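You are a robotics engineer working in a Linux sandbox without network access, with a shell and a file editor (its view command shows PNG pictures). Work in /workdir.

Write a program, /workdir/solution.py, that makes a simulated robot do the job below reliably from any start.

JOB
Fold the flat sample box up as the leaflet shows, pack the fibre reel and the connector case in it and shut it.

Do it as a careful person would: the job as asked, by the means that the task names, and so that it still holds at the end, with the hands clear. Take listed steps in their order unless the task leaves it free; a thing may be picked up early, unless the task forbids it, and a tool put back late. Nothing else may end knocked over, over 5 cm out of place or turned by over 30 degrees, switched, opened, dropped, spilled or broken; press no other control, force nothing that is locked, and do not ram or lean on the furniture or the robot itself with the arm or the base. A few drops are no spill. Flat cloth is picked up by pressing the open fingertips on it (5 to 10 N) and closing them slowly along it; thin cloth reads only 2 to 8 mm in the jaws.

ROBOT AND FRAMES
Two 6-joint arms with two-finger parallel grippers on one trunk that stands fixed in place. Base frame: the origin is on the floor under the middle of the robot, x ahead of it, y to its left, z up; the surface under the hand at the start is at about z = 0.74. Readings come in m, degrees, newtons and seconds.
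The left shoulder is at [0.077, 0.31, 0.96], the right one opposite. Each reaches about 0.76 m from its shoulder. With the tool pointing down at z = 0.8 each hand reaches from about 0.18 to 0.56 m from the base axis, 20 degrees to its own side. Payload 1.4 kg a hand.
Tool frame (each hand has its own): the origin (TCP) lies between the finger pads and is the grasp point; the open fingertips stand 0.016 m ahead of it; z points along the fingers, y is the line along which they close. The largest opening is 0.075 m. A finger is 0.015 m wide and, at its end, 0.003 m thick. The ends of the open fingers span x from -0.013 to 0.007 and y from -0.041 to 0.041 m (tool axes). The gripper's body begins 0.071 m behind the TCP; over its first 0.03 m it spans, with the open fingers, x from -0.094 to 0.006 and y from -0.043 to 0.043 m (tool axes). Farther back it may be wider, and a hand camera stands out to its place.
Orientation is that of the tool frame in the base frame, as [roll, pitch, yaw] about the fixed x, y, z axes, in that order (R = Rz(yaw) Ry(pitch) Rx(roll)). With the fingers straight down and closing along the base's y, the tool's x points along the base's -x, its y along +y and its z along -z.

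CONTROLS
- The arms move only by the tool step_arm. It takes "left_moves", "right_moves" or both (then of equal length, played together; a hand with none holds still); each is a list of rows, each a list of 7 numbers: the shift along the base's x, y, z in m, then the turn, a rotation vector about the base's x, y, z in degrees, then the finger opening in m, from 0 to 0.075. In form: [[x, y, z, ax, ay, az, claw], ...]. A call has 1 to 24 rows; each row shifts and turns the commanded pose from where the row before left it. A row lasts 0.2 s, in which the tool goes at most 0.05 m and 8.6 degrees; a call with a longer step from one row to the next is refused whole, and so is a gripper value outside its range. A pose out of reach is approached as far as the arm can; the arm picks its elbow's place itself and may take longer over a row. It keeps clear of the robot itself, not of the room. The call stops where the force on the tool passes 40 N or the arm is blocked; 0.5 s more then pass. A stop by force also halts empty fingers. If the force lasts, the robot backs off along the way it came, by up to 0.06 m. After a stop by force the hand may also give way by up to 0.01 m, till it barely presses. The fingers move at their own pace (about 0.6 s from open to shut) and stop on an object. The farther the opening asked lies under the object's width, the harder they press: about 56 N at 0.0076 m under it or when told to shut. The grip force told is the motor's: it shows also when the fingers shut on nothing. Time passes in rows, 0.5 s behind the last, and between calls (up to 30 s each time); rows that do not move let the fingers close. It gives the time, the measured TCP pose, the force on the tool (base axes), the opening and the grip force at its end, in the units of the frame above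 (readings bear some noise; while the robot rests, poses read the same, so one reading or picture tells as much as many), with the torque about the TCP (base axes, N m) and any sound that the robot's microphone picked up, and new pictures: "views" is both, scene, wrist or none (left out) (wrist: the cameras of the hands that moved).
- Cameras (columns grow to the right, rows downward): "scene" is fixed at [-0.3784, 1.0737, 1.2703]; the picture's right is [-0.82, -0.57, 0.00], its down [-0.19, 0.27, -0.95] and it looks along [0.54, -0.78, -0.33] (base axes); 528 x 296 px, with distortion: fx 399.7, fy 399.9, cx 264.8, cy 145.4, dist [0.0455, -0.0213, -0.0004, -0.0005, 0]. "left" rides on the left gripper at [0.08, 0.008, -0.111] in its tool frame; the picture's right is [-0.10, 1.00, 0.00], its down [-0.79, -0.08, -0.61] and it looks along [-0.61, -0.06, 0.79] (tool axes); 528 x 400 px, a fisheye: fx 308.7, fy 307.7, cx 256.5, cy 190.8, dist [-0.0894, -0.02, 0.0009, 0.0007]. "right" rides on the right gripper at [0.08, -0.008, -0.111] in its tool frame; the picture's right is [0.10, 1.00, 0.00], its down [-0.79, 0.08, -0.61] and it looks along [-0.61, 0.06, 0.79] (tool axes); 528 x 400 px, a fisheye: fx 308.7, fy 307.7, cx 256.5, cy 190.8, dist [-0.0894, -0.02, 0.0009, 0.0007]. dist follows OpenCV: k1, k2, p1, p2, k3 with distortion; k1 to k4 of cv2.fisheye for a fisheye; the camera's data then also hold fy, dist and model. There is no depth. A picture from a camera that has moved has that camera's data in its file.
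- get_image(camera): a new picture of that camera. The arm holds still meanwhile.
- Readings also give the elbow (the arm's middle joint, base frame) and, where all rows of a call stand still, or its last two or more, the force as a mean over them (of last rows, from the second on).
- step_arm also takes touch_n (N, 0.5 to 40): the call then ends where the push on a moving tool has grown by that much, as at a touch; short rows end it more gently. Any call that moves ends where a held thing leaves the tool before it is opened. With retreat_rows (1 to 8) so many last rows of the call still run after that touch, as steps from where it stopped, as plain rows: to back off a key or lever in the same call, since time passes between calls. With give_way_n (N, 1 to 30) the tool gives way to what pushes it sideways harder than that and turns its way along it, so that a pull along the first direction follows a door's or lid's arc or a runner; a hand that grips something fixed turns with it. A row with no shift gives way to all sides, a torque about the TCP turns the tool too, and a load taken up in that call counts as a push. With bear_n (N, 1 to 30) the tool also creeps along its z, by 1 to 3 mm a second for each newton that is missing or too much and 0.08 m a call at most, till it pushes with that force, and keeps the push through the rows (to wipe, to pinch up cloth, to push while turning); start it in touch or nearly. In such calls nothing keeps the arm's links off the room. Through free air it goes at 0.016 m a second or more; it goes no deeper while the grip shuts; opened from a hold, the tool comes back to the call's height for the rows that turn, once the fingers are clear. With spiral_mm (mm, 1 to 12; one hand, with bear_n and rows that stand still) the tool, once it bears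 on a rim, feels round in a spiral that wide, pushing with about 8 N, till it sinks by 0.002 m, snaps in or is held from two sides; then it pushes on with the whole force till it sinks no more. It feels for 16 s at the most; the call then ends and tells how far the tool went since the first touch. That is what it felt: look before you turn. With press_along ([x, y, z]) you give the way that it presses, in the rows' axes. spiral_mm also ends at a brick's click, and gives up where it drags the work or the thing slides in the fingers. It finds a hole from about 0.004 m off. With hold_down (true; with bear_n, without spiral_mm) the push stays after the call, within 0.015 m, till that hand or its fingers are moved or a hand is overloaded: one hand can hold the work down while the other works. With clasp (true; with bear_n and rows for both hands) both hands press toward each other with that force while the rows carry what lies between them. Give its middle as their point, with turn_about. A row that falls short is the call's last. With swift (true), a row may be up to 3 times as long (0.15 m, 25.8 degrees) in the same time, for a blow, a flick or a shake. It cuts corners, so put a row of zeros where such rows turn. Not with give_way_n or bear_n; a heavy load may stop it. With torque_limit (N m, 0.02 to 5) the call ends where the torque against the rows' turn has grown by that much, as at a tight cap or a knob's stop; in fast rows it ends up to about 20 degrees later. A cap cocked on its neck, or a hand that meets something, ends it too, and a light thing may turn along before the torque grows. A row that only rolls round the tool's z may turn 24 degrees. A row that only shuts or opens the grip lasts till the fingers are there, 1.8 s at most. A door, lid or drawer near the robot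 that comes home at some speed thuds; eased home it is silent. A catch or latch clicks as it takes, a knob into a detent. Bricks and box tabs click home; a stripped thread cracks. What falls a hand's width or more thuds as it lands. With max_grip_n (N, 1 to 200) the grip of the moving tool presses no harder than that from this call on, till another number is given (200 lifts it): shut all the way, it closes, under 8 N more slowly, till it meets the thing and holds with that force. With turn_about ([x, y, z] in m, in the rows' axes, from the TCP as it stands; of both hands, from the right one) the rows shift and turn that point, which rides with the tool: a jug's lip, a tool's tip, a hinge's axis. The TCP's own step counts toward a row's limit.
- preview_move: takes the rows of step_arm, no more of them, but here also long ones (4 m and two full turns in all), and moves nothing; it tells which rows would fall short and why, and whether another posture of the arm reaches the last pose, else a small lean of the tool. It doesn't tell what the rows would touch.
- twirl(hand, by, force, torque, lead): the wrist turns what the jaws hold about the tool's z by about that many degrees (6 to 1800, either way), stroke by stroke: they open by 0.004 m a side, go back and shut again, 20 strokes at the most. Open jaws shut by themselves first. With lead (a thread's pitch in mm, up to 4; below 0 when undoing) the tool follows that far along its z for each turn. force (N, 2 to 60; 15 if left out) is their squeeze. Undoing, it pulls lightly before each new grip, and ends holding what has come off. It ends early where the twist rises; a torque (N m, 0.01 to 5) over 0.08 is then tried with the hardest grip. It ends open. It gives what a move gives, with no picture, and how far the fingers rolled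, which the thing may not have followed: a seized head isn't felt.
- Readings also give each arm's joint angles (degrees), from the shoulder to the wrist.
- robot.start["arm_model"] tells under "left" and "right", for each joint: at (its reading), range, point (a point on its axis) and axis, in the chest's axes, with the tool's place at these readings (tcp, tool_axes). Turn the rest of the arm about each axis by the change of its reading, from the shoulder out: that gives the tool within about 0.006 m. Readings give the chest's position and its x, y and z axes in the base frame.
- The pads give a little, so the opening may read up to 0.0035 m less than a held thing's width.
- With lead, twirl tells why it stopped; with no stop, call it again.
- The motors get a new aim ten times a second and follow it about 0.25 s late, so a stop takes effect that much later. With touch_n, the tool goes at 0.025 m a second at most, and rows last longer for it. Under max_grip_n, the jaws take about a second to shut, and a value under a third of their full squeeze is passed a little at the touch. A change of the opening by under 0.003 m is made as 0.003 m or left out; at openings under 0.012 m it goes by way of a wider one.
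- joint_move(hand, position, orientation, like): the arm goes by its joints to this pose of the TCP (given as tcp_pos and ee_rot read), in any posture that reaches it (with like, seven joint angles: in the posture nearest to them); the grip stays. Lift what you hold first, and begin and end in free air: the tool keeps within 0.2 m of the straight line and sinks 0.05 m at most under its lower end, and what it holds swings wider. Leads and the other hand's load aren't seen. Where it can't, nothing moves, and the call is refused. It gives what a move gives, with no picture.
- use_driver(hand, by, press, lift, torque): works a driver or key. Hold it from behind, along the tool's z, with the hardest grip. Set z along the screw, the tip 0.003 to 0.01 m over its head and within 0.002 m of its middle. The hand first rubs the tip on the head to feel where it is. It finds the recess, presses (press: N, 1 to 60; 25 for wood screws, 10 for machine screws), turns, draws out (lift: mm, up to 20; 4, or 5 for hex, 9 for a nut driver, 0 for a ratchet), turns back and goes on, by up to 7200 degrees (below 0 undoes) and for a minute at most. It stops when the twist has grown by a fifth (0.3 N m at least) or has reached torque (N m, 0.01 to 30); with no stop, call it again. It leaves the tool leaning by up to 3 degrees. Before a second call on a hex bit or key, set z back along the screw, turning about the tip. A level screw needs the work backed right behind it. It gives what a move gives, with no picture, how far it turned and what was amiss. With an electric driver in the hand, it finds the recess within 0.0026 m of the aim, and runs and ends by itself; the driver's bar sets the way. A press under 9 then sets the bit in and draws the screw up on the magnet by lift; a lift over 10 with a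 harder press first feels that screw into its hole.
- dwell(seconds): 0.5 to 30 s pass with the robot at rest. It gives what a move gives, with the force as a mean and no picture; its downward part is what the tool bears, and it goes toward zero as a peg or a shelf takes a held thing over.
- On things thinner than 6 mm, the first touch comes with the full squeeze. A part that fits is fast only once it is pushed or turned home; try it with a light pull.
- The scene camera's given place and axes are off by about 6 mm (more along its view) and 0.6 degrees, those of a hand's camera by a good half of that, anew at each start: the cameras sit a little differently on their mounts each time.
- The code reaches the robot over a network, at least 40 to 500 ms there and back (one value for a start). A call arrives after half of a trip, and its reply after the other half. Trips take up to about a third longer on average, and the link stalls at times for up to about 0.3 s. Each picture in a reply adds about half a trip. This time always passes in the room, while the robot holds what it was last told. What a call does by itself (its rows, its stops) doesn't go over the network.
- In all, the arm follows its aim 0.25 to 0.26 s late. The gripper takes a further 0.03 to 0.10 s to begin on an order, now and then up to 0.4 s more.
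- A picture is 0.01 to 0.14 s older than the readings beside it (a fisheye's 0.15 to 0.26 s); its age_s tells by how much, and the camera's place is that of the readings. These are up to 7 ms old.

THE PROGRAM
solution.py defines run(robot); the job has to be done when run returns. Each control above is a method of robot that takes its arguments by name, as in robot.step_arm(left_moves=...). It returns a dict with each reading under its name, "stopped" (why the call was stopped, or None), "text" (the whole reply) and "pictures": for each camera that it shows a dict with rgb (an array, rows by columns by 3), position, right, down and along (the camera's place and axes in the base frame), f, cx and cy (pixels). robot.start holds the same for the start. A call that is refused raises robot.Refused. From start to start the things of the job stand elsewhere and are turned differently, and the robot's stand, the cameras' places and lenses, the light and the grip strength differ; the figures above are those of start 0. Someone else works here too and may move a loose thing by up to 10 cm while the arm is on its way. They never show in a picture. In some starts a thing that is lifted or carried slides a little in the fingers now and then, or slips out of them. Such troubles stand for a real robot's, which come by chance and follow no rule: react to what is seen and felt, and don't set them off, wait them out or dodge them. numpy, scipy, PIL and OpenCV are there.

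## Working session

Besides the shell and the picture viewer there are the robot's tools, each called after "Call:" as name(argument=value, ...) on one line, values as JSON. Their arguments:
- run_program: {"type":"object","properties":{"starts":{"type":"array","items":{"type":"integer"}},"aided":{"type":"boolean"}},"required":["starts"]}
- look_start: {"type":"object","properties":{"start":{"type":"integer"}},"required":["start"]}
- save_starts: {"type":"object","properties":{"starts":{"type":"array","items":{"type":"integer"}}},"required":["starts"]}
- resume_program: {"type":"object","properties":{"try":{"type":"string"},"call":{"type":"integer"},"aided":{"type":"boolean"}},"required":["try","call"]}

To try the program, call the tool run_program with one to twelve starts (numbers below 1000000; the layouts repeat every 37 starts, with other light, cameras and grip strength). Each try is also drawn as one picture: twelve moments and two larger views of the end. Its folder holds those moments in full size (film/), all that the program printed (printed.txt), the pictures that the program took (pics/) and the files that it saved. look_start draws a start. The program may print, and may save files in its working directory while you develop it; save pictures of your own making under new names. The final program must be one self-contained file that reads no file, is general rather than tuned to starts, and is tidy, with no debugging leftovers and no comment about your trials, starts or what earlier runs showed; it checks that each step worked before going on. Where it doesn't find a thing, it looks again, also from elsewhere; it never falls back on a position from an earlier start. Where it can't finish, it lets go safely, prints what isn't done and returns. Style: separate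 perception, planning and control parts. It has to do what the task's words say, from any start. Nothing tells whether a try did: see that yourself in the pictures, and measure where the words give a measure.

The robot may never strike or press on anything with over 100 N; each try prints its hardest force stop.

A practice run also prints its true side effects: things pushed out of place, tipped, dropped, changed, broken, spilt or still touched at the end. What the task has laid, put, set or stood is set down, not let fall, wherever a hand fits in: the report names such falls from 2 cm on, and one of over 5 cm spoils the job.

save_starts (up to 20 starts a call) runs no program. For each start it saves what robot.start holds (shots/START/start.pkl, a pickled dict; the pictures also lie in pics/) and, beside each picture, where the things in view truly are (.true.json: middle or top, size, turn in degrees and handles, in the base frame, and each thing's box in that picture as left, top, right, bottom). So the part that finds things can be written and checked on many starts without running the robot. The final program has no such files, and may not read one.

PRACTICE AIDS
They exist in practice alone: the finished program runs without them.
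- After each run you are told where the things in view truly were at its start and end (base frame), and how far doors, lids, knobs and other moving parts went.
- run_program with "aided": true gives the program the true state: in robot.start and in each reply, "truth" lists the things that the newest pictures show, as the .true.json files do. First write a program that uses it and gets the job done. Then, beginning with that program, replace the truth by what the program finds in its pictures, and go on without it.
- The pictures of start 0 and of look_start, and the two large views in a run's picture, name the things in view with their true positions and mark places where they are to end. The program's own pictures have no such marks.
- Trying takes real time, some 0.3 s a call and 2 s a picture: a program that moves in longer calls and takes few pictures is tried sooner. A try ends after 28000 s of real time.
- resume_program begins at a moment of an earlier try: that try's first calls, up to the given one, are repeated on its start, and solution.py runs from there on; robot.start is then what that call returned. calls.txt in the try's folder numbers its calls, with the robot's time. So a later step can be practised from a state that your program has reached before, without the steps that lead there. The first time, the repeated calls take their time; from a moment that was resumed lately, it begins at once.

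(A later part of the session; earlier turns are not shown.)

View /workdir/start0/pics/000_scene.png

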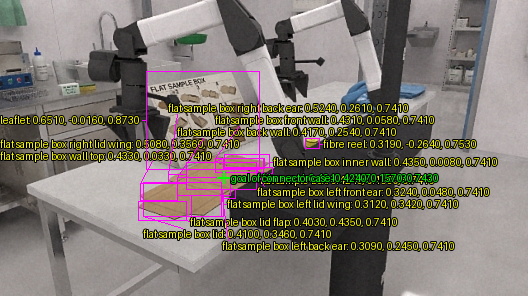

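```bash
cd /workdir; cat src/00_head.py src/20_box.py src/50_ctl.py
```

```text
"""Fold the flat sample box, pack the fibre reel and the connector case, and shut the lid.

Parts: geometry, models of the arm and of the box, perception, calibration, control,
planning, and the job itself. Lengths are in metres, poses are 4x4 matrices.
"""
from itertools import product

import cv2
import numpy as np
from scipy.ndimage import map_coordinates
from scipy.optimize import least_squares
from scipy.spatial import ConvexHull
from scipy.spatial.distance import cdist
from scipy.spatial.transform import Rotation

HANDS = ("left", "right")
TABLE_Z = 0.74
UP = np.array([0.0, 0.0, 1.0])
inv = np.linalg.inv
norm = np.linalg.norm


class Trouble(Exception):
    """A step of the job could not be done."""


# ---------------------------------------------------------------------------
# Geometry
# ---------------------------------------------------------------------------

def turn(axis, angle):
    """Rotation matrix about a unit axis, angle in radians."""
    x, y, z = axis
    k = np.array([[0.0, -z, y], [z, 0.0, -x], [-y, x, 0.0]])
    return np.eye(3) + np.sin(angle) * k + (1 - np.cos(angle)) * k @ k


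def rx(degrees):
    return turn((1, 0, 0), np.radians(degrees))


def ry(degrees):
    return turn((0, 1, 0), np.radians(degrees))


def rz(degrees):
    return turn((0, 0, 1), np.radians(degrees))


def frame(position=(0, 0, 0), rotation=np.eye(3)):
    pose = np.eye(4)
    pose[:3, :3] = rotation
    pose[:3, 3] = position
    return pose


def hinge(point, axis, angle):
    """Motion that turns about the line through point along axis."""
    rotation = turn(axis, angle)
    return frame(np.asarray(point) - rotation @ point, rotation)


def apply(pose, points):
    return np.asarray(points, float) @ pose[:3, :3].T + pose[:3, 3]


def from_vector(v):
    """Pose from a shift and a rotation vector."""
    angle = norm(v[3:6])
    return frame(v[:3], turn(np.asarray(v[3:6]) / angle, angle) if angle > 1e-12 else np.eye(3))


def rotation_vector(rotation):
    return Rotation.from_matrix(rotation[:3, :3]).as_rotvec()


def to_vector(pose):
    return np.r_[pose[:3, 3], rotation_vector(pose)]


def blend(a, b, t):
    """Pose at the share t of the straight way from a to b."""
    swing = from_vector(np.r_[0, 0, 0, t * rotation_vector(b[:3, :3] @ a[:3, :3].T)])
    return frame(a[:3, 3] + t * (b[:3, 3] - a[:3, 3]), swing[:3, :3] @ a[:3, :3])


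def on_table(x, y, yaw):
    return frame((x, y, TABLE_Z), turn((0, 0, 1), yaw))


def heading(pose):
    return np.arctan2(pose[1, 0], pose[0, 0])


def wrap(angle):
    return (angle + np.pi) % (2 * np.pi) - np.pi


# ---------------------------------------------------------------------------
# Model of the box. Box frame: origin on the table under the middle of the floor panel,
# y toward the lid, z up. A sign s (+1 or -1) names the side toward +x or -x.
# ---------------------------------------------------------------------------

CARD = 0.003
HALF_X, HALF_Y, WALL = 0.0865, 0.0765, 0.043
EAR_Y, LID_Y, FLAP_Y, WING_X, TUCK = 0.0731, 0.1196, 0.2626, 0.0822, 0.035


def _panels():
    """name: (parent, point on the crease, axis that folds it up, outline in the flat blank)."""
    def both(half):
        return half + [(-x, y) for x, y in half[::-1]]

    table = {
        "floor": (None, (0, 0), (1, 0, 0), both([(86.5, -76.5), (86.5, 76.5)])),
        "front": ("floor", (0, -76.5), (-1, 0, 0), both([(87.5, -119.5), (87.5, -76.5)])),
        "rim": ("front", (0, -119.5), (-1, 0, 0), both([(84, -126.3), (84, -119.5)])),
        "inner": ("rim", (0, -126.3), (-1, 0, 0), both(
            [(29, -168), (31, -170.8), (63, -170.8), (65, -168), (81.3, -168), (83.5, -126.3)])),
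        "back": ("floor", (0, 76.5), (1, 0, 0), both([(86.5, 76.5), (86.5, 119.6)])),
        "lid": ("back", (0, 119.6), (1, 0, 0), both([(82.2, 119.6), (82.2, 262.6)])),
        "flap": ("lid", (0, 262.6), (1, 0, 0), both([(78.5, 262.6), (65, 297.5)])),
    }
    for s in (1, -1):
        def put(name, parent, point, axis, outline):
            table[name, s] = (parent, (s * point[0], point[1]), axis,
                              [(s * x, y) for x, y in outline][::s])
        put("side", "floor", (86.5, 0), (0, -s, 0),
            [(86.5, -73.1), (129.5, -73.1), (129.5, 73.1), (86.5, 73.1)])
        put("front ear", ("side", s), (108, -73.1), (-1, 0, 0),
            [(89.5, -129), (117, -129), (127.5, -107), (127.5, -73.1), (89.5, -73.1)])
        put("back ear", ("side", s), (108, 73.1), (1, 0, 0),
            [(89.5, 73.1), (127.5, 73.1), (127.5, 103), (117, 124), (89.5, 124)])
        put("wing", "lid", (82.2, 190), (0, -s, 0),
            [(82.2, 124), (92, 129), (102, 138), (110.5, 149.5), (117.2, 163), (117.2, 243.5),
             (82.2, 256)])
    return {name: (parent, np.r_[np.array(point) / 1000, CARD / 2], axis, np.array(outline) / 1000)
            for name, (parent, point, axis, outline) in table.items()}


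PANELS = _panels()


def panel_poses(folds):
    """Motion of each panel from the flat blank, for crease angles given in degrees."""
    poses = {None: np.eye(4)}
    for name, (parent, point, axis, _) in PANELS.items():
        angle = folds.get(name, 0)
        poses[name] = poses[parent] @ hinge(point, axis, np.radians(angle)) if angle else poses[parent]
    return poses


def _borders(outline):
    """Half planes (a, b, c) with a x + b y + c <= 0 inside the outline's convex hull."""
    return ConvexHull(outline).equations


BORDERS = {name: _borders(panel[3]) for name, panel in PANELS.items()}


class Box:
    """The box as it is believed to be: its pose and the angles of its creases."""

    def __init__(self, pose, folds=()):
        self.pose, self.folds = pose, dict(folds)
        self.motions = panel_poses(self.folds)
        self.raised = [name for name in PANELS if self.motions[name][2, 2] < 0.998]

    def at(self, pose):
        return Box(pose, self.folds)

    def folded(self, folds):
        return Box(self.pose, {**self.folds, **folds})

    def angle(self, name):
        return self.folds.get(name, 0)

    def point(self, x, y, z=CARD):
        return apply(self.pose, (x, y, z))

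    def crease(self, name, along=0):
        """Frame on a crease: x across the parent panel, y along the crease, z out of the parent."""
        parent, point, axis, _ = PANELS[name]
        local = frame(point + along * abs(np.array(axis)), np.array([np.cross(axis, UP), axis, UP]).T)
        return self.pose @ self.motions[parent] @ local

    def corners(self):
        return np.concatenate([apply(self.pose @ self.motions[name], np.c_[outline, 0 * outline[:, 0]])
                               for name, (_, _, _, outline) in PANELS.items()])

    def middle(self):
        """About the centre of mass."""
        return self.point(0, 0.055, 0)

    def gap(self, balls, ignored=()):
        """Least distance from balls to the panels that stand off the table."""
        least = 1.0
        for name in self.raised:
            if name not in ignored:
                points = apply(inv(self.pose @ self.motions[name]), balls[:, :3])
                beside = (points[:, :2] @ BORDERS[name][:, :2].T + BORDERS[name][:, 2]).max(1)
                off = np.hypot(np.maximum(beside, 0), points[:, 2] - CARD / 2)
                least = min(least, (off - CARD / 2 - balls[:, 3]).min())
        return least


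# ---------------------------------------------------------------------------
# Control
# ---------------------------------------------------------------------------

def read_pose(reading, hand):
    rotation = Rotation.from_euler("xyz", reading[hand + "_ee_rot"], degrees=True).as_matrix()
    return frame(reading[hand + "_tcp_pos"], rotation)


class Goal:
    """A tool pose with the finger opening and the force that the tool is to exert there.

    The force is given in base axes; it acts at the point `at` of the tool frame.
    """

    def __init__(self, pose, width=None, force=(0, 0, 0), at=(0, 0, TIP)):
        self.pose, self.width = pose, width
        self.wrench = np.r_[force, np.cross(pose[:3, :3] @ at, force)].astype(float)


class Servo:
    """One soft arm. Its command leads the aim by what friction and the wanted force take."""

    def __init__(self, hand, reading):
        self.hand = hand
        self.command = read_pose(reading, hand)
        self.width = reading[hand + "_width"]
        self.wrench = np.zeros(6)
        self.band = np.radians([[0, -0.1, -0.25, 0, 0, 0], [0] * 6]).T
        self.doubt = np.tile(np.diag(np.radians([0.25, 0.12]) ** 2), (6, 1, 1))
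        self.drag = np.zeros(6)
        self.play = np.zeros(6)
        self.aim = self.learnt_at = inverse(hand, self.command)
        self.update(reading)

    def update(self, reading):
        q = np.radians(np.delete(reading[self.hand + "_joint angles"], 2))
        finer = inverse(self.hand, read_pose(reading, self.hand))
        if finer is not None and abs(finer - q).max() < 0.004:
            q = (q + finer) / 2
        commanded = inverse(self.hand, self.command)
        if commanded is not None:
            self.strain = commanded - q
            self.play = GEAR_PLAY * np.tanh(2 * np.degrees(self.strain))
        self.q = q - self.play

    def row(self, q, width, wrench):
        """The row that aims the joints at q."""
        half = friction_band(q) + GEAR_PLAY + self.band[:, 1]
        self.drag = np.clip(self.drag + 10 * (q - self.aim) / half, -1, 1)
        self.aim, self.width, self.wrench = q, width, wrench
        lead = self.band[:, 0] + self.drag * half
        motors = q + lead + strain_for(self.hand, q, wrench)[0]
        target = forward(self.hand, np.clip(motors, *(JOINT_RANGES + (0.01, -0.01)).T))
        shift = target[:3, 3] - self.command[:3, 3]
        swing = np.degrees(rotation_vector(target @ inv(self.command)))
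        self.command = target
        return np.r_[shift, swing, width]

    def learn(self):
        """After a move through free air: what the dragged joints miss is missing in their lead.
        A Kalman filter keeps the middle and the extra width of each joint's friction band."""
        change = min(norm((self.aim - self.learnt_at)[1:4]), 0.5) / np.sin(self.aim[2] - 0.2) ** 2
        self.doubt[:, 0, 0] += (np.array([0.003, 0.008, 0.01, 0.006, 0.003, 0.003]) * change) ** 2 + 0.0005 ** 2
        self.learnt_at = self.aim
        for j in np.flatnonzero(abs(self.drag) > 0.99):
            sides = np.array([1, np.sign(self.drag[j])])
            gain = self.doubt[j] @ sides / (sides @ self.doubt[j] @ sides + np.radians(0.22) ** 2)
            self.band[j] += gain * np.clip(self.aim[j] - self.q[j], -0.025, 0.025)
            self.doubt[j] -= np.outer(gain, sides @ self.doubt[j])


class Rig:
    """Both arms, driven by true tool poses in the base frame."""

    def __init__(self, robot):
        self.robot, self.reading = robot, robot.start
        self.servos = {hand: Servo(hand, robot.start) for hand in HANDS}
        self.calibration = Calibration()

    def model(self, hand):
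        return self.calibration.models[hand]

    def tool(self, hand):
        """Where the tool is."""
        return self.model(hand).tool(self.servos[hand].q)

    def aim(self, hand):
        """Where the tool was last sent."""
        return self.model(hand).tool(self.servos[hand].aim)

    def width(self, hand):
        return self.reading[hand + "_width"]

    def joints(self, hand, pose):
        q = self.model(hand).joints(pose)
        if joint_room(q) < 0:
            raise Trouble(f"the {hand} hand cannot reach {pose[:3, 3].round(3)}")
        return q

    def play(self, tracks, **options):
        """Play lists of (joint angles, opening, wrench), one list a hand, side by side."""
        count = max(len(track) for track in tracks.values())
        rows = {hand: [] for hand in tracks}
        for i in range(count):
            steps = {hand: self.servos[hand].row(*track[min(i, len(track) - 1)])
                     for hand, track in tracks.items()}
            parts = int(max(max(norm(s[:3]) / 0.048, norm(s[3:6]) / 8.3) for s in steps.values())) + 1
            for hand, step in steps.items():
                rows[hand] += [[float(v) for v in (*step[:6] / parts, step[6])]] * parts
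        count = len(next(iter(rows.values())))
        calls = -(-count // 24)
        for first in range(0, count, -(-count // calls)):
            last = first + -(-count // calls)
            self.reading = self.robot.step_arm(
                **{hand + "_moves": moves[first:last] for hand, moves in rows.items()}, **options)
            if self.reading["stopped"]:
                break
        upset = self.reading["stopped"] or "out of reach" in self.reading["text"]
        for hand, servo in self.servos.items():
            if upset and hand in tracks:
                servo.command = read_pose(self.reading, hand)
            servo.update(self.reading)
            if upset and hand in tracks:
                servo.aim, servo.drag, servo.wrench = servo.q, np.zeros(6), np.zeros(6)
        return not upset

    def line(self, hand, goals, step=0.008, degrees=3):
        """Track through goals on straight lines from the present aim; it eases out and rests."""
        servo = self.servos[hand]
        poses, widths, wrenches, marks = [self.aim(hand)], [servo.width], [servo.wrench], [0.0]
        for goal in goals:
            goal = goal if isinstance(goal, Goal) else Goal(goal)
            marks.append(marks[-1] + max(norm(goal.pose[:3, 3] - poses[-1][:3, 3]) / step,
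                                         np.degrees(norm(rotation_vector(goal.pose @ inv(poses[-1])))) / degrees,
                                         norm(goal.wrench[:3] - wrenches[-1][:3]) / 4, 0.3))
            poses.append(goal.pose)
            widths.append(widths[-1] if goal.width is None else goal.width)
            wrenches.append(goal.wrench)
        speeds = np.r_[0.5, np.ones(max(0, int(marks[-1] - 0.5))), 0.6, 0.25]
        track = []
        for at in np.interp(np.cumsum(speeds) * marks[-1] / speeds.sum(), marks, range(len(marks))):
            i = min(int(at), len(marks) - 2)
            t = at - i
            track.append((self.joints(hand, blend(poses[i], poses[i + 1], t)),
                          widths[i] + t * (widths[i + 1] - widths[i]),
                          wrenches[i] + t * (wrenches[i + 1] - wrenches[i])))
        return track + track[-1:]

    def swing(self, hand, way, width):
        """Track through joint angles, for long ways through free air."""
        way = np.array([self.servos[hand].aim, *way])
        marks = np.cumsum([0, *(np.degrees(abs(np.diff(way, axis=0)) / (4, 3.5, 5, 6, 6, 7.5)).max(1) + 0.01)])
        speeds = np.r_[0.35, 0.7, np.ones(max(0, int(marks[-1] - 1.5))), 0.7, 0.4, 0.15, 0]
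        at = marks[-1] * np.cumsum(speeds) / speeds.sum()
        joints = np.array([np.interp(at, marks, angles) for angles in way.T]).T
        return [(q, width, np.zeros(6)) for q in joints]

    def move(self, hand, *goals, step=0.008, degrees=3, **options):
        return self.play({hand: self.line(hand, goals, step, degrees)}, **options)

    def grip(self, hand, width, rows=4, **options):
        servo = self.servos[hand]
        return self.play({hand: [(servo.aim, width, servo.wrench)] * rows}, **options)

    def grasp(self, hand, force):
        """Shut the fingers with a force; returns the opening at which they stop."""
        self.grip(hand, 0.0, rows=7, max_grip_n=force)
        return self.width(hand)

    def settle(self, hand, tolerance=0.002, tries=2):
        """In free air, nudge the joints that lie farthest off until the fingertips are where they were sent."""
        servo = self.servos[hand]
        servo.learn()
        for _ in range(tries):
            error = servo.aim - servo.q
            motion = jacobian(hand, servo.q)
            misses = (motion[:3] + np.cross(motion[3:].T, TIP * self.tool(hand)[:3, 2]).T) * error
            if norm(misses.sum(1)) < tolerance:
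                break
            choices = np.array(list(product((0, 1), repeat=6)))
            scatter = (norm(motion[:3], axis=0) * np.radians(0.15)) ** 2
            left = norm((1 - choices) @ misses.T, axis=1) ** 2 + choices @ scatter
            chosen = choices[left.argmin()] > 0
            if not chosen.any():
                break
            same = chosen & (servo.drag * np.sign(error) > 0.99)
            servo.band[same, 0] += 0.4 * error[same]
            servo.drag = np.where(chosen, np.sign(error), 0.6 * servo.drag)
            self.grip(hand, servo.width, rows=2)
            servo.learn()

    def look(self, hand):
        """A new picture from a hand's camera, placed by the calibration."""
        picture = Picture(self.robot.get_image(camera=hand)["pictures"][hand])
        if hand in self.calibration.mounts:
            picture.pose = self.tool(hand) @ self.calibration.mounts[hand]
        return picture
```

```bash
cd /workdir; cat src/60_plan.py src/62_ways.py
```

```text
# ---------------------------------------------------------------------------
# Planning
# ---------------------------------------------------------------------------

HOVER = 0.06        # height from which the hands come down on their work
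AMPLE = 0.015       # leeway beyond which more is of no use


def stance(camera_side, lean=0, roll=0):
    """Tool orientation, fingers down. camera_side is the heading of the tool's x in degrees;
    lean tips the hand toward its camera, roll toward its +y finger."""
    return rz(camera_side) @ rx(180) @ ry(-lean) @ rx(roll)


def tilted(direction, angle, camera_side):
    """Tool orientation with the hand tipped by an angle toward a heading."""
    return turn(rz(direction)[:, 1], np.radians(angle)) @ stance(camera_side)


def placed(point, rotation, at=(0, 0, TIP)):
    """Tool pose that puts its point `at` on a point."""
    return frame(np.asarray(point) - rotation @ at, rotation)


def lowest_corner(rotation):
    """The point of the shut fingertips that meets a level surface."""
    corners = np.array(list(product((-0.005, 0.007), (-0.003, 0.003), [TIP])))
    weights = np.exp(-(corners - corners[0]) @ rotation[2] / 0.0004)
    return weights @ corners / weights.sum()


def other(hand):
    return HANDS[hand == "left"]


def rest_pose(hand):
    return frame((0.31, 0.38 if hand == "left" else -0.38, 0.93), stance(180))


class Room:
    """The table's near edge and left end, and the leaflet, whose frame has x pointing away from its foot."""

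    def __init__(self, edge, end, leaflet):
        self.edge, self.end, self.leaflet = edge, end, leaflet

    def leaflet_gap(self, balls):
        x, y, z = apply(inv(self.leaflet), balls[:, :3]).T
        sides = np.array([0.47 * z - 0.88 * x, abs(y) - 0.215, z - 0.27])
        return (norm(np.maximum(sides, 0), axis=0) + np.minimum(sides.max(0), 0) - balls[:, 3]).min()


class Item:
    """A thing to be packed: a block or a disc at a pose on the table."""

    SIZES = {"reel": np.array([0.054, 0.054, 0.026]), "case": np.array([0.081, 0.047, 0.024])}

    def __init__(self, name, pose):
        self.name, self.pose, self.size = name, pose, self.SIZES[name]

    def gap(self, balls):
        local = carried(inv(self.pose), balls)
        return gap_to_block(local, self.size * (-0.5, -0.5, 0), self.size * (0.5, 0.5, 1))

    def gap_to_outline(self, points):
        """Distance in plan to the convex outline of some points."""
        borders = ConvexHull(points[:, :2]).equations
        reach = 0.027 if self.name == "reel" else abs(borders[:, :2] @ self.pose[:2, :2]) @ self.size[:2] / 2
        return (borders[:, :2] @ self.pose[:2, 3] + borders[:, 2] - reach).max()


class Reach:
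    """What one hand would do at some goals: its leeway and the room that its arm would take."""

    def __init__(self, hand, leeway, balls=None, sent=None, share=1.0, stretch=0.0):
        self.hand, self.leeway, self.balls, self.sent = hand, leeway, balls, sent
        self.share, self.stretch = share, stretch

    def leeway_to(self, reach):
        return min(gap_between(self.balls, reach.balls) - 0.008, gap_between(self.sent, reach.sent) - 0.02)


class Planner:
    """Chooses stances and ways that keep clear of the robot, the room and the box."""

    def __init__(self, rig, room, box):
        self.rig, self.room, self.box = rig, room, box
        self.items = {}

    def leeway(self, balls, sent, box, touched):
        gaps = [min(gap_to_block(sent, *block) for block in BODY_BLOCKS) - 0.02,
                self.room.leaflet_gap(balls) - 0.012,
                (balls[BULK, 2] - balls[BULK, 3]).min() - TABLE_Z - 0.004,
                box.gap(balls[BULK]), 2 * box.gap(balls[FINGERS], touched)]
        gaps += [item.gap(balls) for name, item in self.items.items() if name not in touched]
        return min(gaps)

    def reach(self, hand, goals, box=None, touched=()):
        """Judge goals for one hand; `touched` names what its fingers are meant to meet."""
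        model, leeway, share = self.rig.model(hand), 1.0, 1.0
        joints = []
        for goal in goals:
            joints.append(model.joints(goal.pose))
            leeway = min(leeway, 0.0015 * (joint_room(joints[-1]) - 2))
            if leeway < 0:
                return Reach(hand, leeway - 0.05)
        for goal in goals[:1] + goals[1:][-1:]:
            leeway = min(leeway, 0.003 * (joint_room(model.joints(frame(HOVER * UP) @ goal.pose)) - 1))
        balls, guarded = [], []
        for goal, q in zip(goals, joints):
            strain, given = strain_for(hand, q, goal.wrench)
            balls.append(model.hull(q, goal.width))
            sent = hull(hand, q + strain, goal.width)
            guarded += [sent[GUARDED], balls[-1][GUARDED]]
            leeway = min(leeway, 0.003 * joint_room(q + strain),
                         self.leeway(balls[-1], sent, box or self.box, touched))
            share = min(share, given)
        stretch = max(0, 60 - np.degrees(min(q[2] for q in joints)))
        return Reach(hand, leeway, np.concatenate(balls), np.concatenate(guarded), share, stretch)

    def parked(self, hand):
        """The room that a hand takes where it is."""
        servo = self.rig.servos[hand]
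        balls = self.rig.model(hand).hull(servo.q, servo.width)
        sent = hull(hand, servo.q + servo.strain, servo.width)
        return Reach(hand, 1.0, balls, np.r_[balls[GUARDED], sent[GUARDED]])

    @staticmethod
    def worth(reach, cost, beside=None):
        leeway = reach.leeway
        if beside is not None and leeway > -0.02:
            leeway = min(leeway, reach.leeway_to(beside))
        return min(leeway, AMPLE) + 3 * min(leeway, 0) - cost

    def ranked(self, hand, options, box=None, touched=(), beside=None):
        """Options (anything with key goals and a cost) as (worth, option, reach), best first."""
        judged = [(option, self.reach(hand, option.keys(), box, touched)) for option in options]
        ranking = [(self.worth(reach, option.cost + 0.03 * (1 - reach.share) + option.FINE * reach.stretch, beside),
                    option, reach) for option, reach in judged]
        return sorted(ranking, key=lambda entry: -entry[0])

    def best_pair(self, firsts, seconds, cost=lambda a, b: 0):
        """The best two options, one from each ranking, that can be carried out side by side."""
        best = (-np.inf, None, None)
        for worth_a, a, reach_a in firsts:
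            for worth_b, b, reach_b in seconds:
                bound = min(worth_a, worth_b) + 0.3 * max(worth_a, worth_b) - cost(a, b)
                if bound > best[0] and reach_a.balls is not None and reach_b.balls is not None:
                    apart = reach_a.leeway_to(reach_b)
                    worth = bound + min(apart - AMPLE, 0) + 3 * min(apart, 0)
                    if worth > best[0]:
                        best = (worth, a, b)
        return best

    def route(self, hand, end, width):
        """Joint angles by way of which a hand gets to the angles `end`, and the leeway that they lack."""
        model, start = self.rig.model(hand), self.rig.servos[hand].aim
        beside = self.parked(other(hand))

        def raised(q, height):
            pose = model.tool(q)
            inward = np.r_[sided(hand, frame(JOINT_POINTS[0]))[:2, 3] - pose[:2, 3], 0]
            higher = [model.joints(frame(height * UP + share * inward) @ pose) for share in (0, 0.07, 0.15)]
            return next((angles for angles in higher if joint_room(angles) > 1), q)

        def free(q):
            balls = model.hull(q, width)
            here = Reach(hand, 1.0, balls, balls[GUARDED])
            return min(self.leeway(balls, balls, self.box, ()), self.box.gap(balls), here.leeway_to(beside),
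                       (balls[FINGERS, 2] - balls[FINGERS, 3]).min() - TABLE_Z)

        def lack(way):
            joints = spread_out([start, *way, end], np.radians(4))
            tips = np.array([model.tool(q)[:3, 3] for q in joints])
            wanted = np.minimum(ends + 0.25 * cdist(tips, tips[[0, -1]]) - 0.003, 0.02).min(1)
            return max(need - free(q) for need, q in zip(wanted, joints))

        ends = np.array([free(start), free(end)])
        rest = model.joints(rest_pose(hand))
        ways = [[]] + [[raised(start, height), raised(end, height)] for height in (0.05, 0.11, 0.17)]
        for height in (0.04, 0.12):
            first, last = raised(start, height), raised(end, height)
            ways += [[first, np.r_[first[:5], last[5]], last], [first, np.r_[last[:5], first[5]], last],
                     [first, np.r_[rest[:5], first[5]], np.r_[rest[:5], last[5]], last]]
        best = ([], np.inf)
        for way in ways:
            best = min(best, (way + [end], lack(way)), key=lambda entry: entry[1])
            if best[1] <= 0:
                break
        return best[0], max(best[1], -ends[1])


def spread_out(points, step):
    """Points along a polyline, at most a step apart in every coordinate."""
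    legs = [np.linspace(a, b, int(abs(b - a).max() / step) + 2)[1:] for a, b in zip(points, points[1:])]
    return np.concatenate([points[:1], *legs])


class Hold:
    """Shut fingers that press a spot of the card onto the table."""

    FINE = 0.0001

    def __init__(self, hand, spot, rotation, press, cost=0.0):
        self.hand, self.spot, self.rotation, self.press, self.cost = hand, spot, rotation, press, cost
        self.corner = lowest_corner(rotation)

    def goal(self, height=0.0, force=(0, 0, 0)):
        return Goal(placed(self.spot + height * UP, self.rotation, self.corner), 0.0, force, self.corner)

    def pressing(self, against=(0, 0, 0)):
        """Press, and meet the level part of a force that the other hand puts on the card."""
        along = self.rotation[:, 2] * 0.3 * self.press * max(0, 1 - norm(against) / 3)
        return self.goal(0, (along - against) * (1, 1, 0) - self.press * UP)

    def keys(self):
        return [self.pressing()]

    @classmethod
    def options(cls, hand, spots, press):
        s = 1 if hand == "left" else -1
        for spot, direction, angle, camera in product(spots, (75, 105, 135), (12, 27, 40), (-90, 90, 180)):
            yield cls(hand, spot, tilted(s * direction, angle, s * (direction + camera)), press, 0.0001 * angle)


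class Drag(Hold):
    """Fingers that press on the card and slide it over the table."""

    def __init__(self, hand, spot, rotation, shift, cost=0.0):
        super().__init__(hand, spot, rotation, 8.0, cost)
        self.shift = shift

    def sliding(self, share):
        force = self.press * (0.55 * self.shift / norm(self.shift) - UP)
        pose = placed(self.spot + share * self.shift, self.rotation, self.corner)
        return Goal(pose, 0.0, force, self.corner)

    def keys(self):
        return [self.sliding(0), self.sliding(1)]

    @classmethod
    def options(cls, hand, spots, shift):
        s = 1 if hand == "left" else -1
        for (rank, spot), angle, camera in product(enumerate(spots), (3, 15), (90, 135, 180, 225)):
            rotation = tilted(np.degrees(np.arctan2(0.3 * s - spot[1], 0.06 - spot[0])), angle, s * camera)
            yield cls(hand, spot, rotation, shift, 0.0002 * angle + 0.003 * rank)


class Carry:
    """Fingers that take a standing wall by its faces and lead the box to another pose."""

    FINE = 0.0002

    def __init__(self, hand, grasp, poses, cost=0.0):
        self.hand, self.grasp, self.poses, self.cost = hand, grasp, poses, cost

    def goal(self, pose, height=0.0, width=0.0):
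        return Goal(frame(height * UP) @ pose @ self.grasp, width)

    def keys(self):
        return [self.goal(pose, 0, 0.03) for pose in self.poses[::max(1, len(self.poses) // 3)] + self.poses[-1:]]

    @classmethod
    def options(cls, hand, box, wall, poses):
        level = box.at(np.eye(4))
        for along, camera, lean in product((0, -0.045, 0.045), (90, -90), (0, -18, 18)):
            middle = apply(ry_frame(box.angle(wall) - 90), (0.003 * (wall == "front"), 0, 0.024))
            grasp = level.crease(wall, along) @ placed(middle, stance(camera, lean))
            yield cls(hand, grasp, poses, 0.0002 * abs(lean) + 0.02 * abs(along))


def ry_frame(degrees):
    return frame(rotation=ry(degrees))


class Stroke:
    """The way of the fingertips round a crease, in the crease's frame; angles are the panel's."""

    FINE = 0.0005
    MIDDLE = np.array([0.001, 0, TIP])

    def __init__(self, hand, crease, length, moment, camera, tilt, lean, cost=0.0):
        self.hand, self.crease, self.length, self.moment, self.cost = hand, crease, length, moment, cost
        self.camera, self.tilt, self.lean = camera, tilt, lean

    def rotation(self, angle):
        return ry(-self.tilt) @ stance(self.camera, self.lean)

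    def ahead(self, direction, angle=0):
        """How far the shut fingertips reach from their middle in a direction."""
        along = self.rotation(angle)[::2].T @ direction
        return abs(along[:2]) @ (0.006, 0.003)

    def goal(self, tip, force=(0, 0), angle=0):
        pose = self.crease @ placed((tip[0], 0, tip[1]), self.rotation(angle), self.MIDDLE)
        return Goal(pose, 0.0, self.crease[:3, :3] @ (force[0], 0, force[1]))

    def tip_of(self, tool):
        return apply(inv(self.crease) @ tool, self.MIDDLE)[::2]

    @staticmethod
    def axes(angle):
        """Directions out along the panel and round the crease."""
        cosine, sine = np.cos(np.radians(angle)), np.sin(np.radians(angle))
        return np.array([-cosine, sine]), np.array([sine, cosine])

    def behind(self, angle, radius):
        """Where the fingertips are when they push on the panel's outer face."""
        out, onward = self.axes(angle)
        return radius * out - (CARD / 2 + self.ahead(onward, angle)) * onward

    def angle_of(self, tip, near):
        """The panel's angle, near a guess, when the fingertips push on its outer face."""
        out, onward = self.axes(near)
        return near + np.degrees(np.arctan2(tip @ onward + CARD / 2 + self.ahead(onward, near), tip @ out))

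    def force(self, angle, inward, share=1.0):
        out, onward = self.axes(angle)
        return share * self.moment / self.length * onward - inward * out


class Prise(Stroke):
    """Upright fingertips bear on the cut edge of a flat panel and lift it by friction."""

    def top(self):
        return 42 if self.length < 0.1 else 30

    def grip(self):
        return min(10, 2.5 + 4.2 * self.moment / self.length)

    def offset(self):
        return np.array([-self.ahead((1, 0)), self.ahead((0, -1))])

    def tip(self, angle):
        out, onward = self.axes(angle)
        return self.length * out - CARD / 2 * onward + self.offset()

    def keys(self):
        return [self.goal(self.tip(0) - (0.012, 0)), self.goal(self.tip(14), self.force(14, self.grip(), 2)),
                self.goal(self.tip(self.top()), self.force(self.top(), 0.75 * self.grip(), 1.4))]

    @classmethod
    def options(cls, hand, crease, length, moment):
        for camera, lean in product((90, -90), (0, 10, -10)):
            yield cls(hand, crease, length, moment, camera, -1, lean, 0.0005 * abs(lean))


class Sweep(Stroke):
    """The fingers reach under a lifted panel and lay it over, flat onto its parent."""

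    DEPTH = 0.009

    def tip(self, angle, depth=DEPTH):
        flush = 99 - self.tilt
        if angle >= flush:
            return self.behind(angle, self.length - depth)
        out, onward = self.axes(angle)
        up, forward = self.axes(flush)
        return self.length * out - CARD / 2 * onward - depth * up - self.ahead(forward) * forward

    def pushing(self, angle, depth=DEPTH, share=1.0):
        inward = np.interp(angle + self.tilt, (30, 80), (3, 1))
        return self.goal(self.tip(angle, depth), share * self.force(angle, inward))

    def keys(self):
        return [self.pushing(angle) for angle in (22, 100, 170)]

    @classmethod
    def options(cls, hand, crease, length, moment):
        for camera, tilt, lean in product((90, -90), (35, 22, 12), (0, 20, -20)):
            yield cls(hand, crease, length, moment, camera, tilt, lean, 0.0001 * (35 - tilt + abs(lean)))


class Tuck(Stroke):
    """The fingertips lead an ear round its upright crease. They push it low, to spare the side."""

    def rotation(self, angle):
        down = -np.sign(self.crease[2, 1])
        upright = np.array([[1, 0, 0], [0, 0, down], [0, -down, 0]])
        tilt = np.interp(angle, (30, 140), (13, -6))
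        return rx(down * tilt) @ rz(down * self.lean) @ ry(self.camera) @ upright

    def pushing(self, angle, share=1.0):
        return self.goal(self.behind(angle, self.length), self.force(angle, 0, share), angle)

    def keys(self):
        return [self.pushing(angle) for angle in (-12, 90, 165)]

    @classmethod
    def options(cls, hand, crease, length, moment):
        for camera, lean in product((0, -25, 25), (0, -12, 12, -25)):
            yield cls(hand, crease, length, moment, camera, 0, lean, 0.0001 * (abs(camera) + abs(lean)))


class Roll(Stroke):
    """The inner finger of the open hand raises the front wall and rolls the inner wall over,
    while the outer finger backs the front wall. The angle is that of the inner wall."""

    RIM, RADIUS, DEPTH = 0.0068, 0.029, 0.012

    def rotation(self, angle):
        return ry(-np.interp(angle, (200, 255), (self.tilt, 0))) @ stance(self.camera, self.lean)

    def pushing(self, angle, share=1.0):
        wall = min(angle, 90)
        out, onward = self.axes(angle)
        rim = WALL * self.axes(wall)[0] + self.RIM * self.axes((wall + angle) / 2)[0]
        rotation = self.rotation(angle)
        across, up = ry(-np.interp(angle, (200, 255), (self.tilt, 0)))[::2, ::2].T
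        if angle < 99 - self.tilt:
            tip = rim + (self.RADIUS + self.DEPTH) * out - self.DEPTH * self.axes(99 - self.tilt)[0]
        else:
            tip = rim + self.RADIUS * out
        pad = tip - CARD / 2 * onward - 0.003 * across * (across @ onward > 0)
        width = 0.038 if angle < 185 else max((pad - (-0.002, WALL)) @ across, 0.0095)
        middle = pad - across * width / 2
        lever = np.interp(angle, (80, 110), (self.length, self.RADIUS + self.RIM))
        push = self.moment / lever * onward - np.interp(angle, (30, 70, 120), (3, 1.5, 0)) * out
        if angle > 150:
            push = np.array([max(push[0], 0) + 1, push[1]])
        pose = self.crease @ placed((middle[0], 0, middle[1]), rotation, self.MIDDLE)
        return Goal(pose, width, share * self.crease[:3, :3] @ (push[0], 0, push[1]))

    def keys(self):
        return [self.pushing(angle) for angle in (20, 90, 170, 270)]

    @classmethod
    def options(cls, hand, crease, length, moment):
        for camera, lean in product((90, -90), (0, 15, -15)):
            yield cls(hand, crease, length, moment, camera, 14, lean, 0.0002 * abs(lean))


class Close(Stroke):
    """The fingertips raise the back wall by the lid and lay the lid over. The angle is the lid's."""

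    LID = FLAP_Y - LID_Y

    def rotation(self, angle):
        return ry(-np.interp(angle, (100, 175), (self.tilt, 5))) @ stance(self.camera, self.lean)

    def pushing(self, angle, share=1.0, wall=None):
        wall = min(0.85 * angle, 90) if wall is None else wall
        out, onward = self.axes(angle)
        root, flush = WALL * self.axes(wall)[0], 99 - self.tilt
        depth = np.interp(angle, (20, 60, 120), (0.014, 0.018, 0.03))
        if angle >= flush:
            tip = root + self.behind(angle, self.LID - depth)
        else:
            up, forward = self.axes(flush)
            tip = root + self.LID * out - depth * up - (self.ahead(forward) + CARD / 2) * forward
        return self.goal(tip, share * self.force(angle, np.interp(angle, (30, 70), (1.5, 0.4))), angle)

    def keys(self):
        return [self.pushing(angle) for angle in np.linspace(*self.span, 4)]

    @classmethod
    def options(cls, hand, crease, length, moment, span):
        for camera, tilt, lean in product((90, -90), (25, 12), (0, 18, -18)):
            option = cls(hand, crease, length, moment, camera, tilt, lean, 0.0001 * (25 - tilt + abs(lean)))
            option.span = span
            yield option


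class Transfer:
    """Fingers that take an item by its sides and set it down elsewhere."""

    FINE = 0.0002

    def __init__(self, hand, item, grasp, target, cost=0.0):
        self.hand, self.item, self.grasp, self.target, self.cost = hand, item, grasp, target, cost
        self.loose = item.size[1] + 0.012

    def goal(self, pose, width, height=0.0):
        return Goal(frame(height * UP) @ pose @ self.grasp, width)

    def keys(self):
        return [self.goal(self.item.pose, OPEN), self.goal(self.target, self.loose),
                self.goal(self.target, self.loose, 0.04)]

    @staticmethod
    def grasps(item):
        for camera, lean in product(range(0, 360, 30 if item.name == "reel" else 180), (0, 15, -15, 30, -28, 45)):
            yield placed((0, 0, 0.012), stance(camera, lean), (0, 0, 0.008)), 0.0001 * abs(lean)
```

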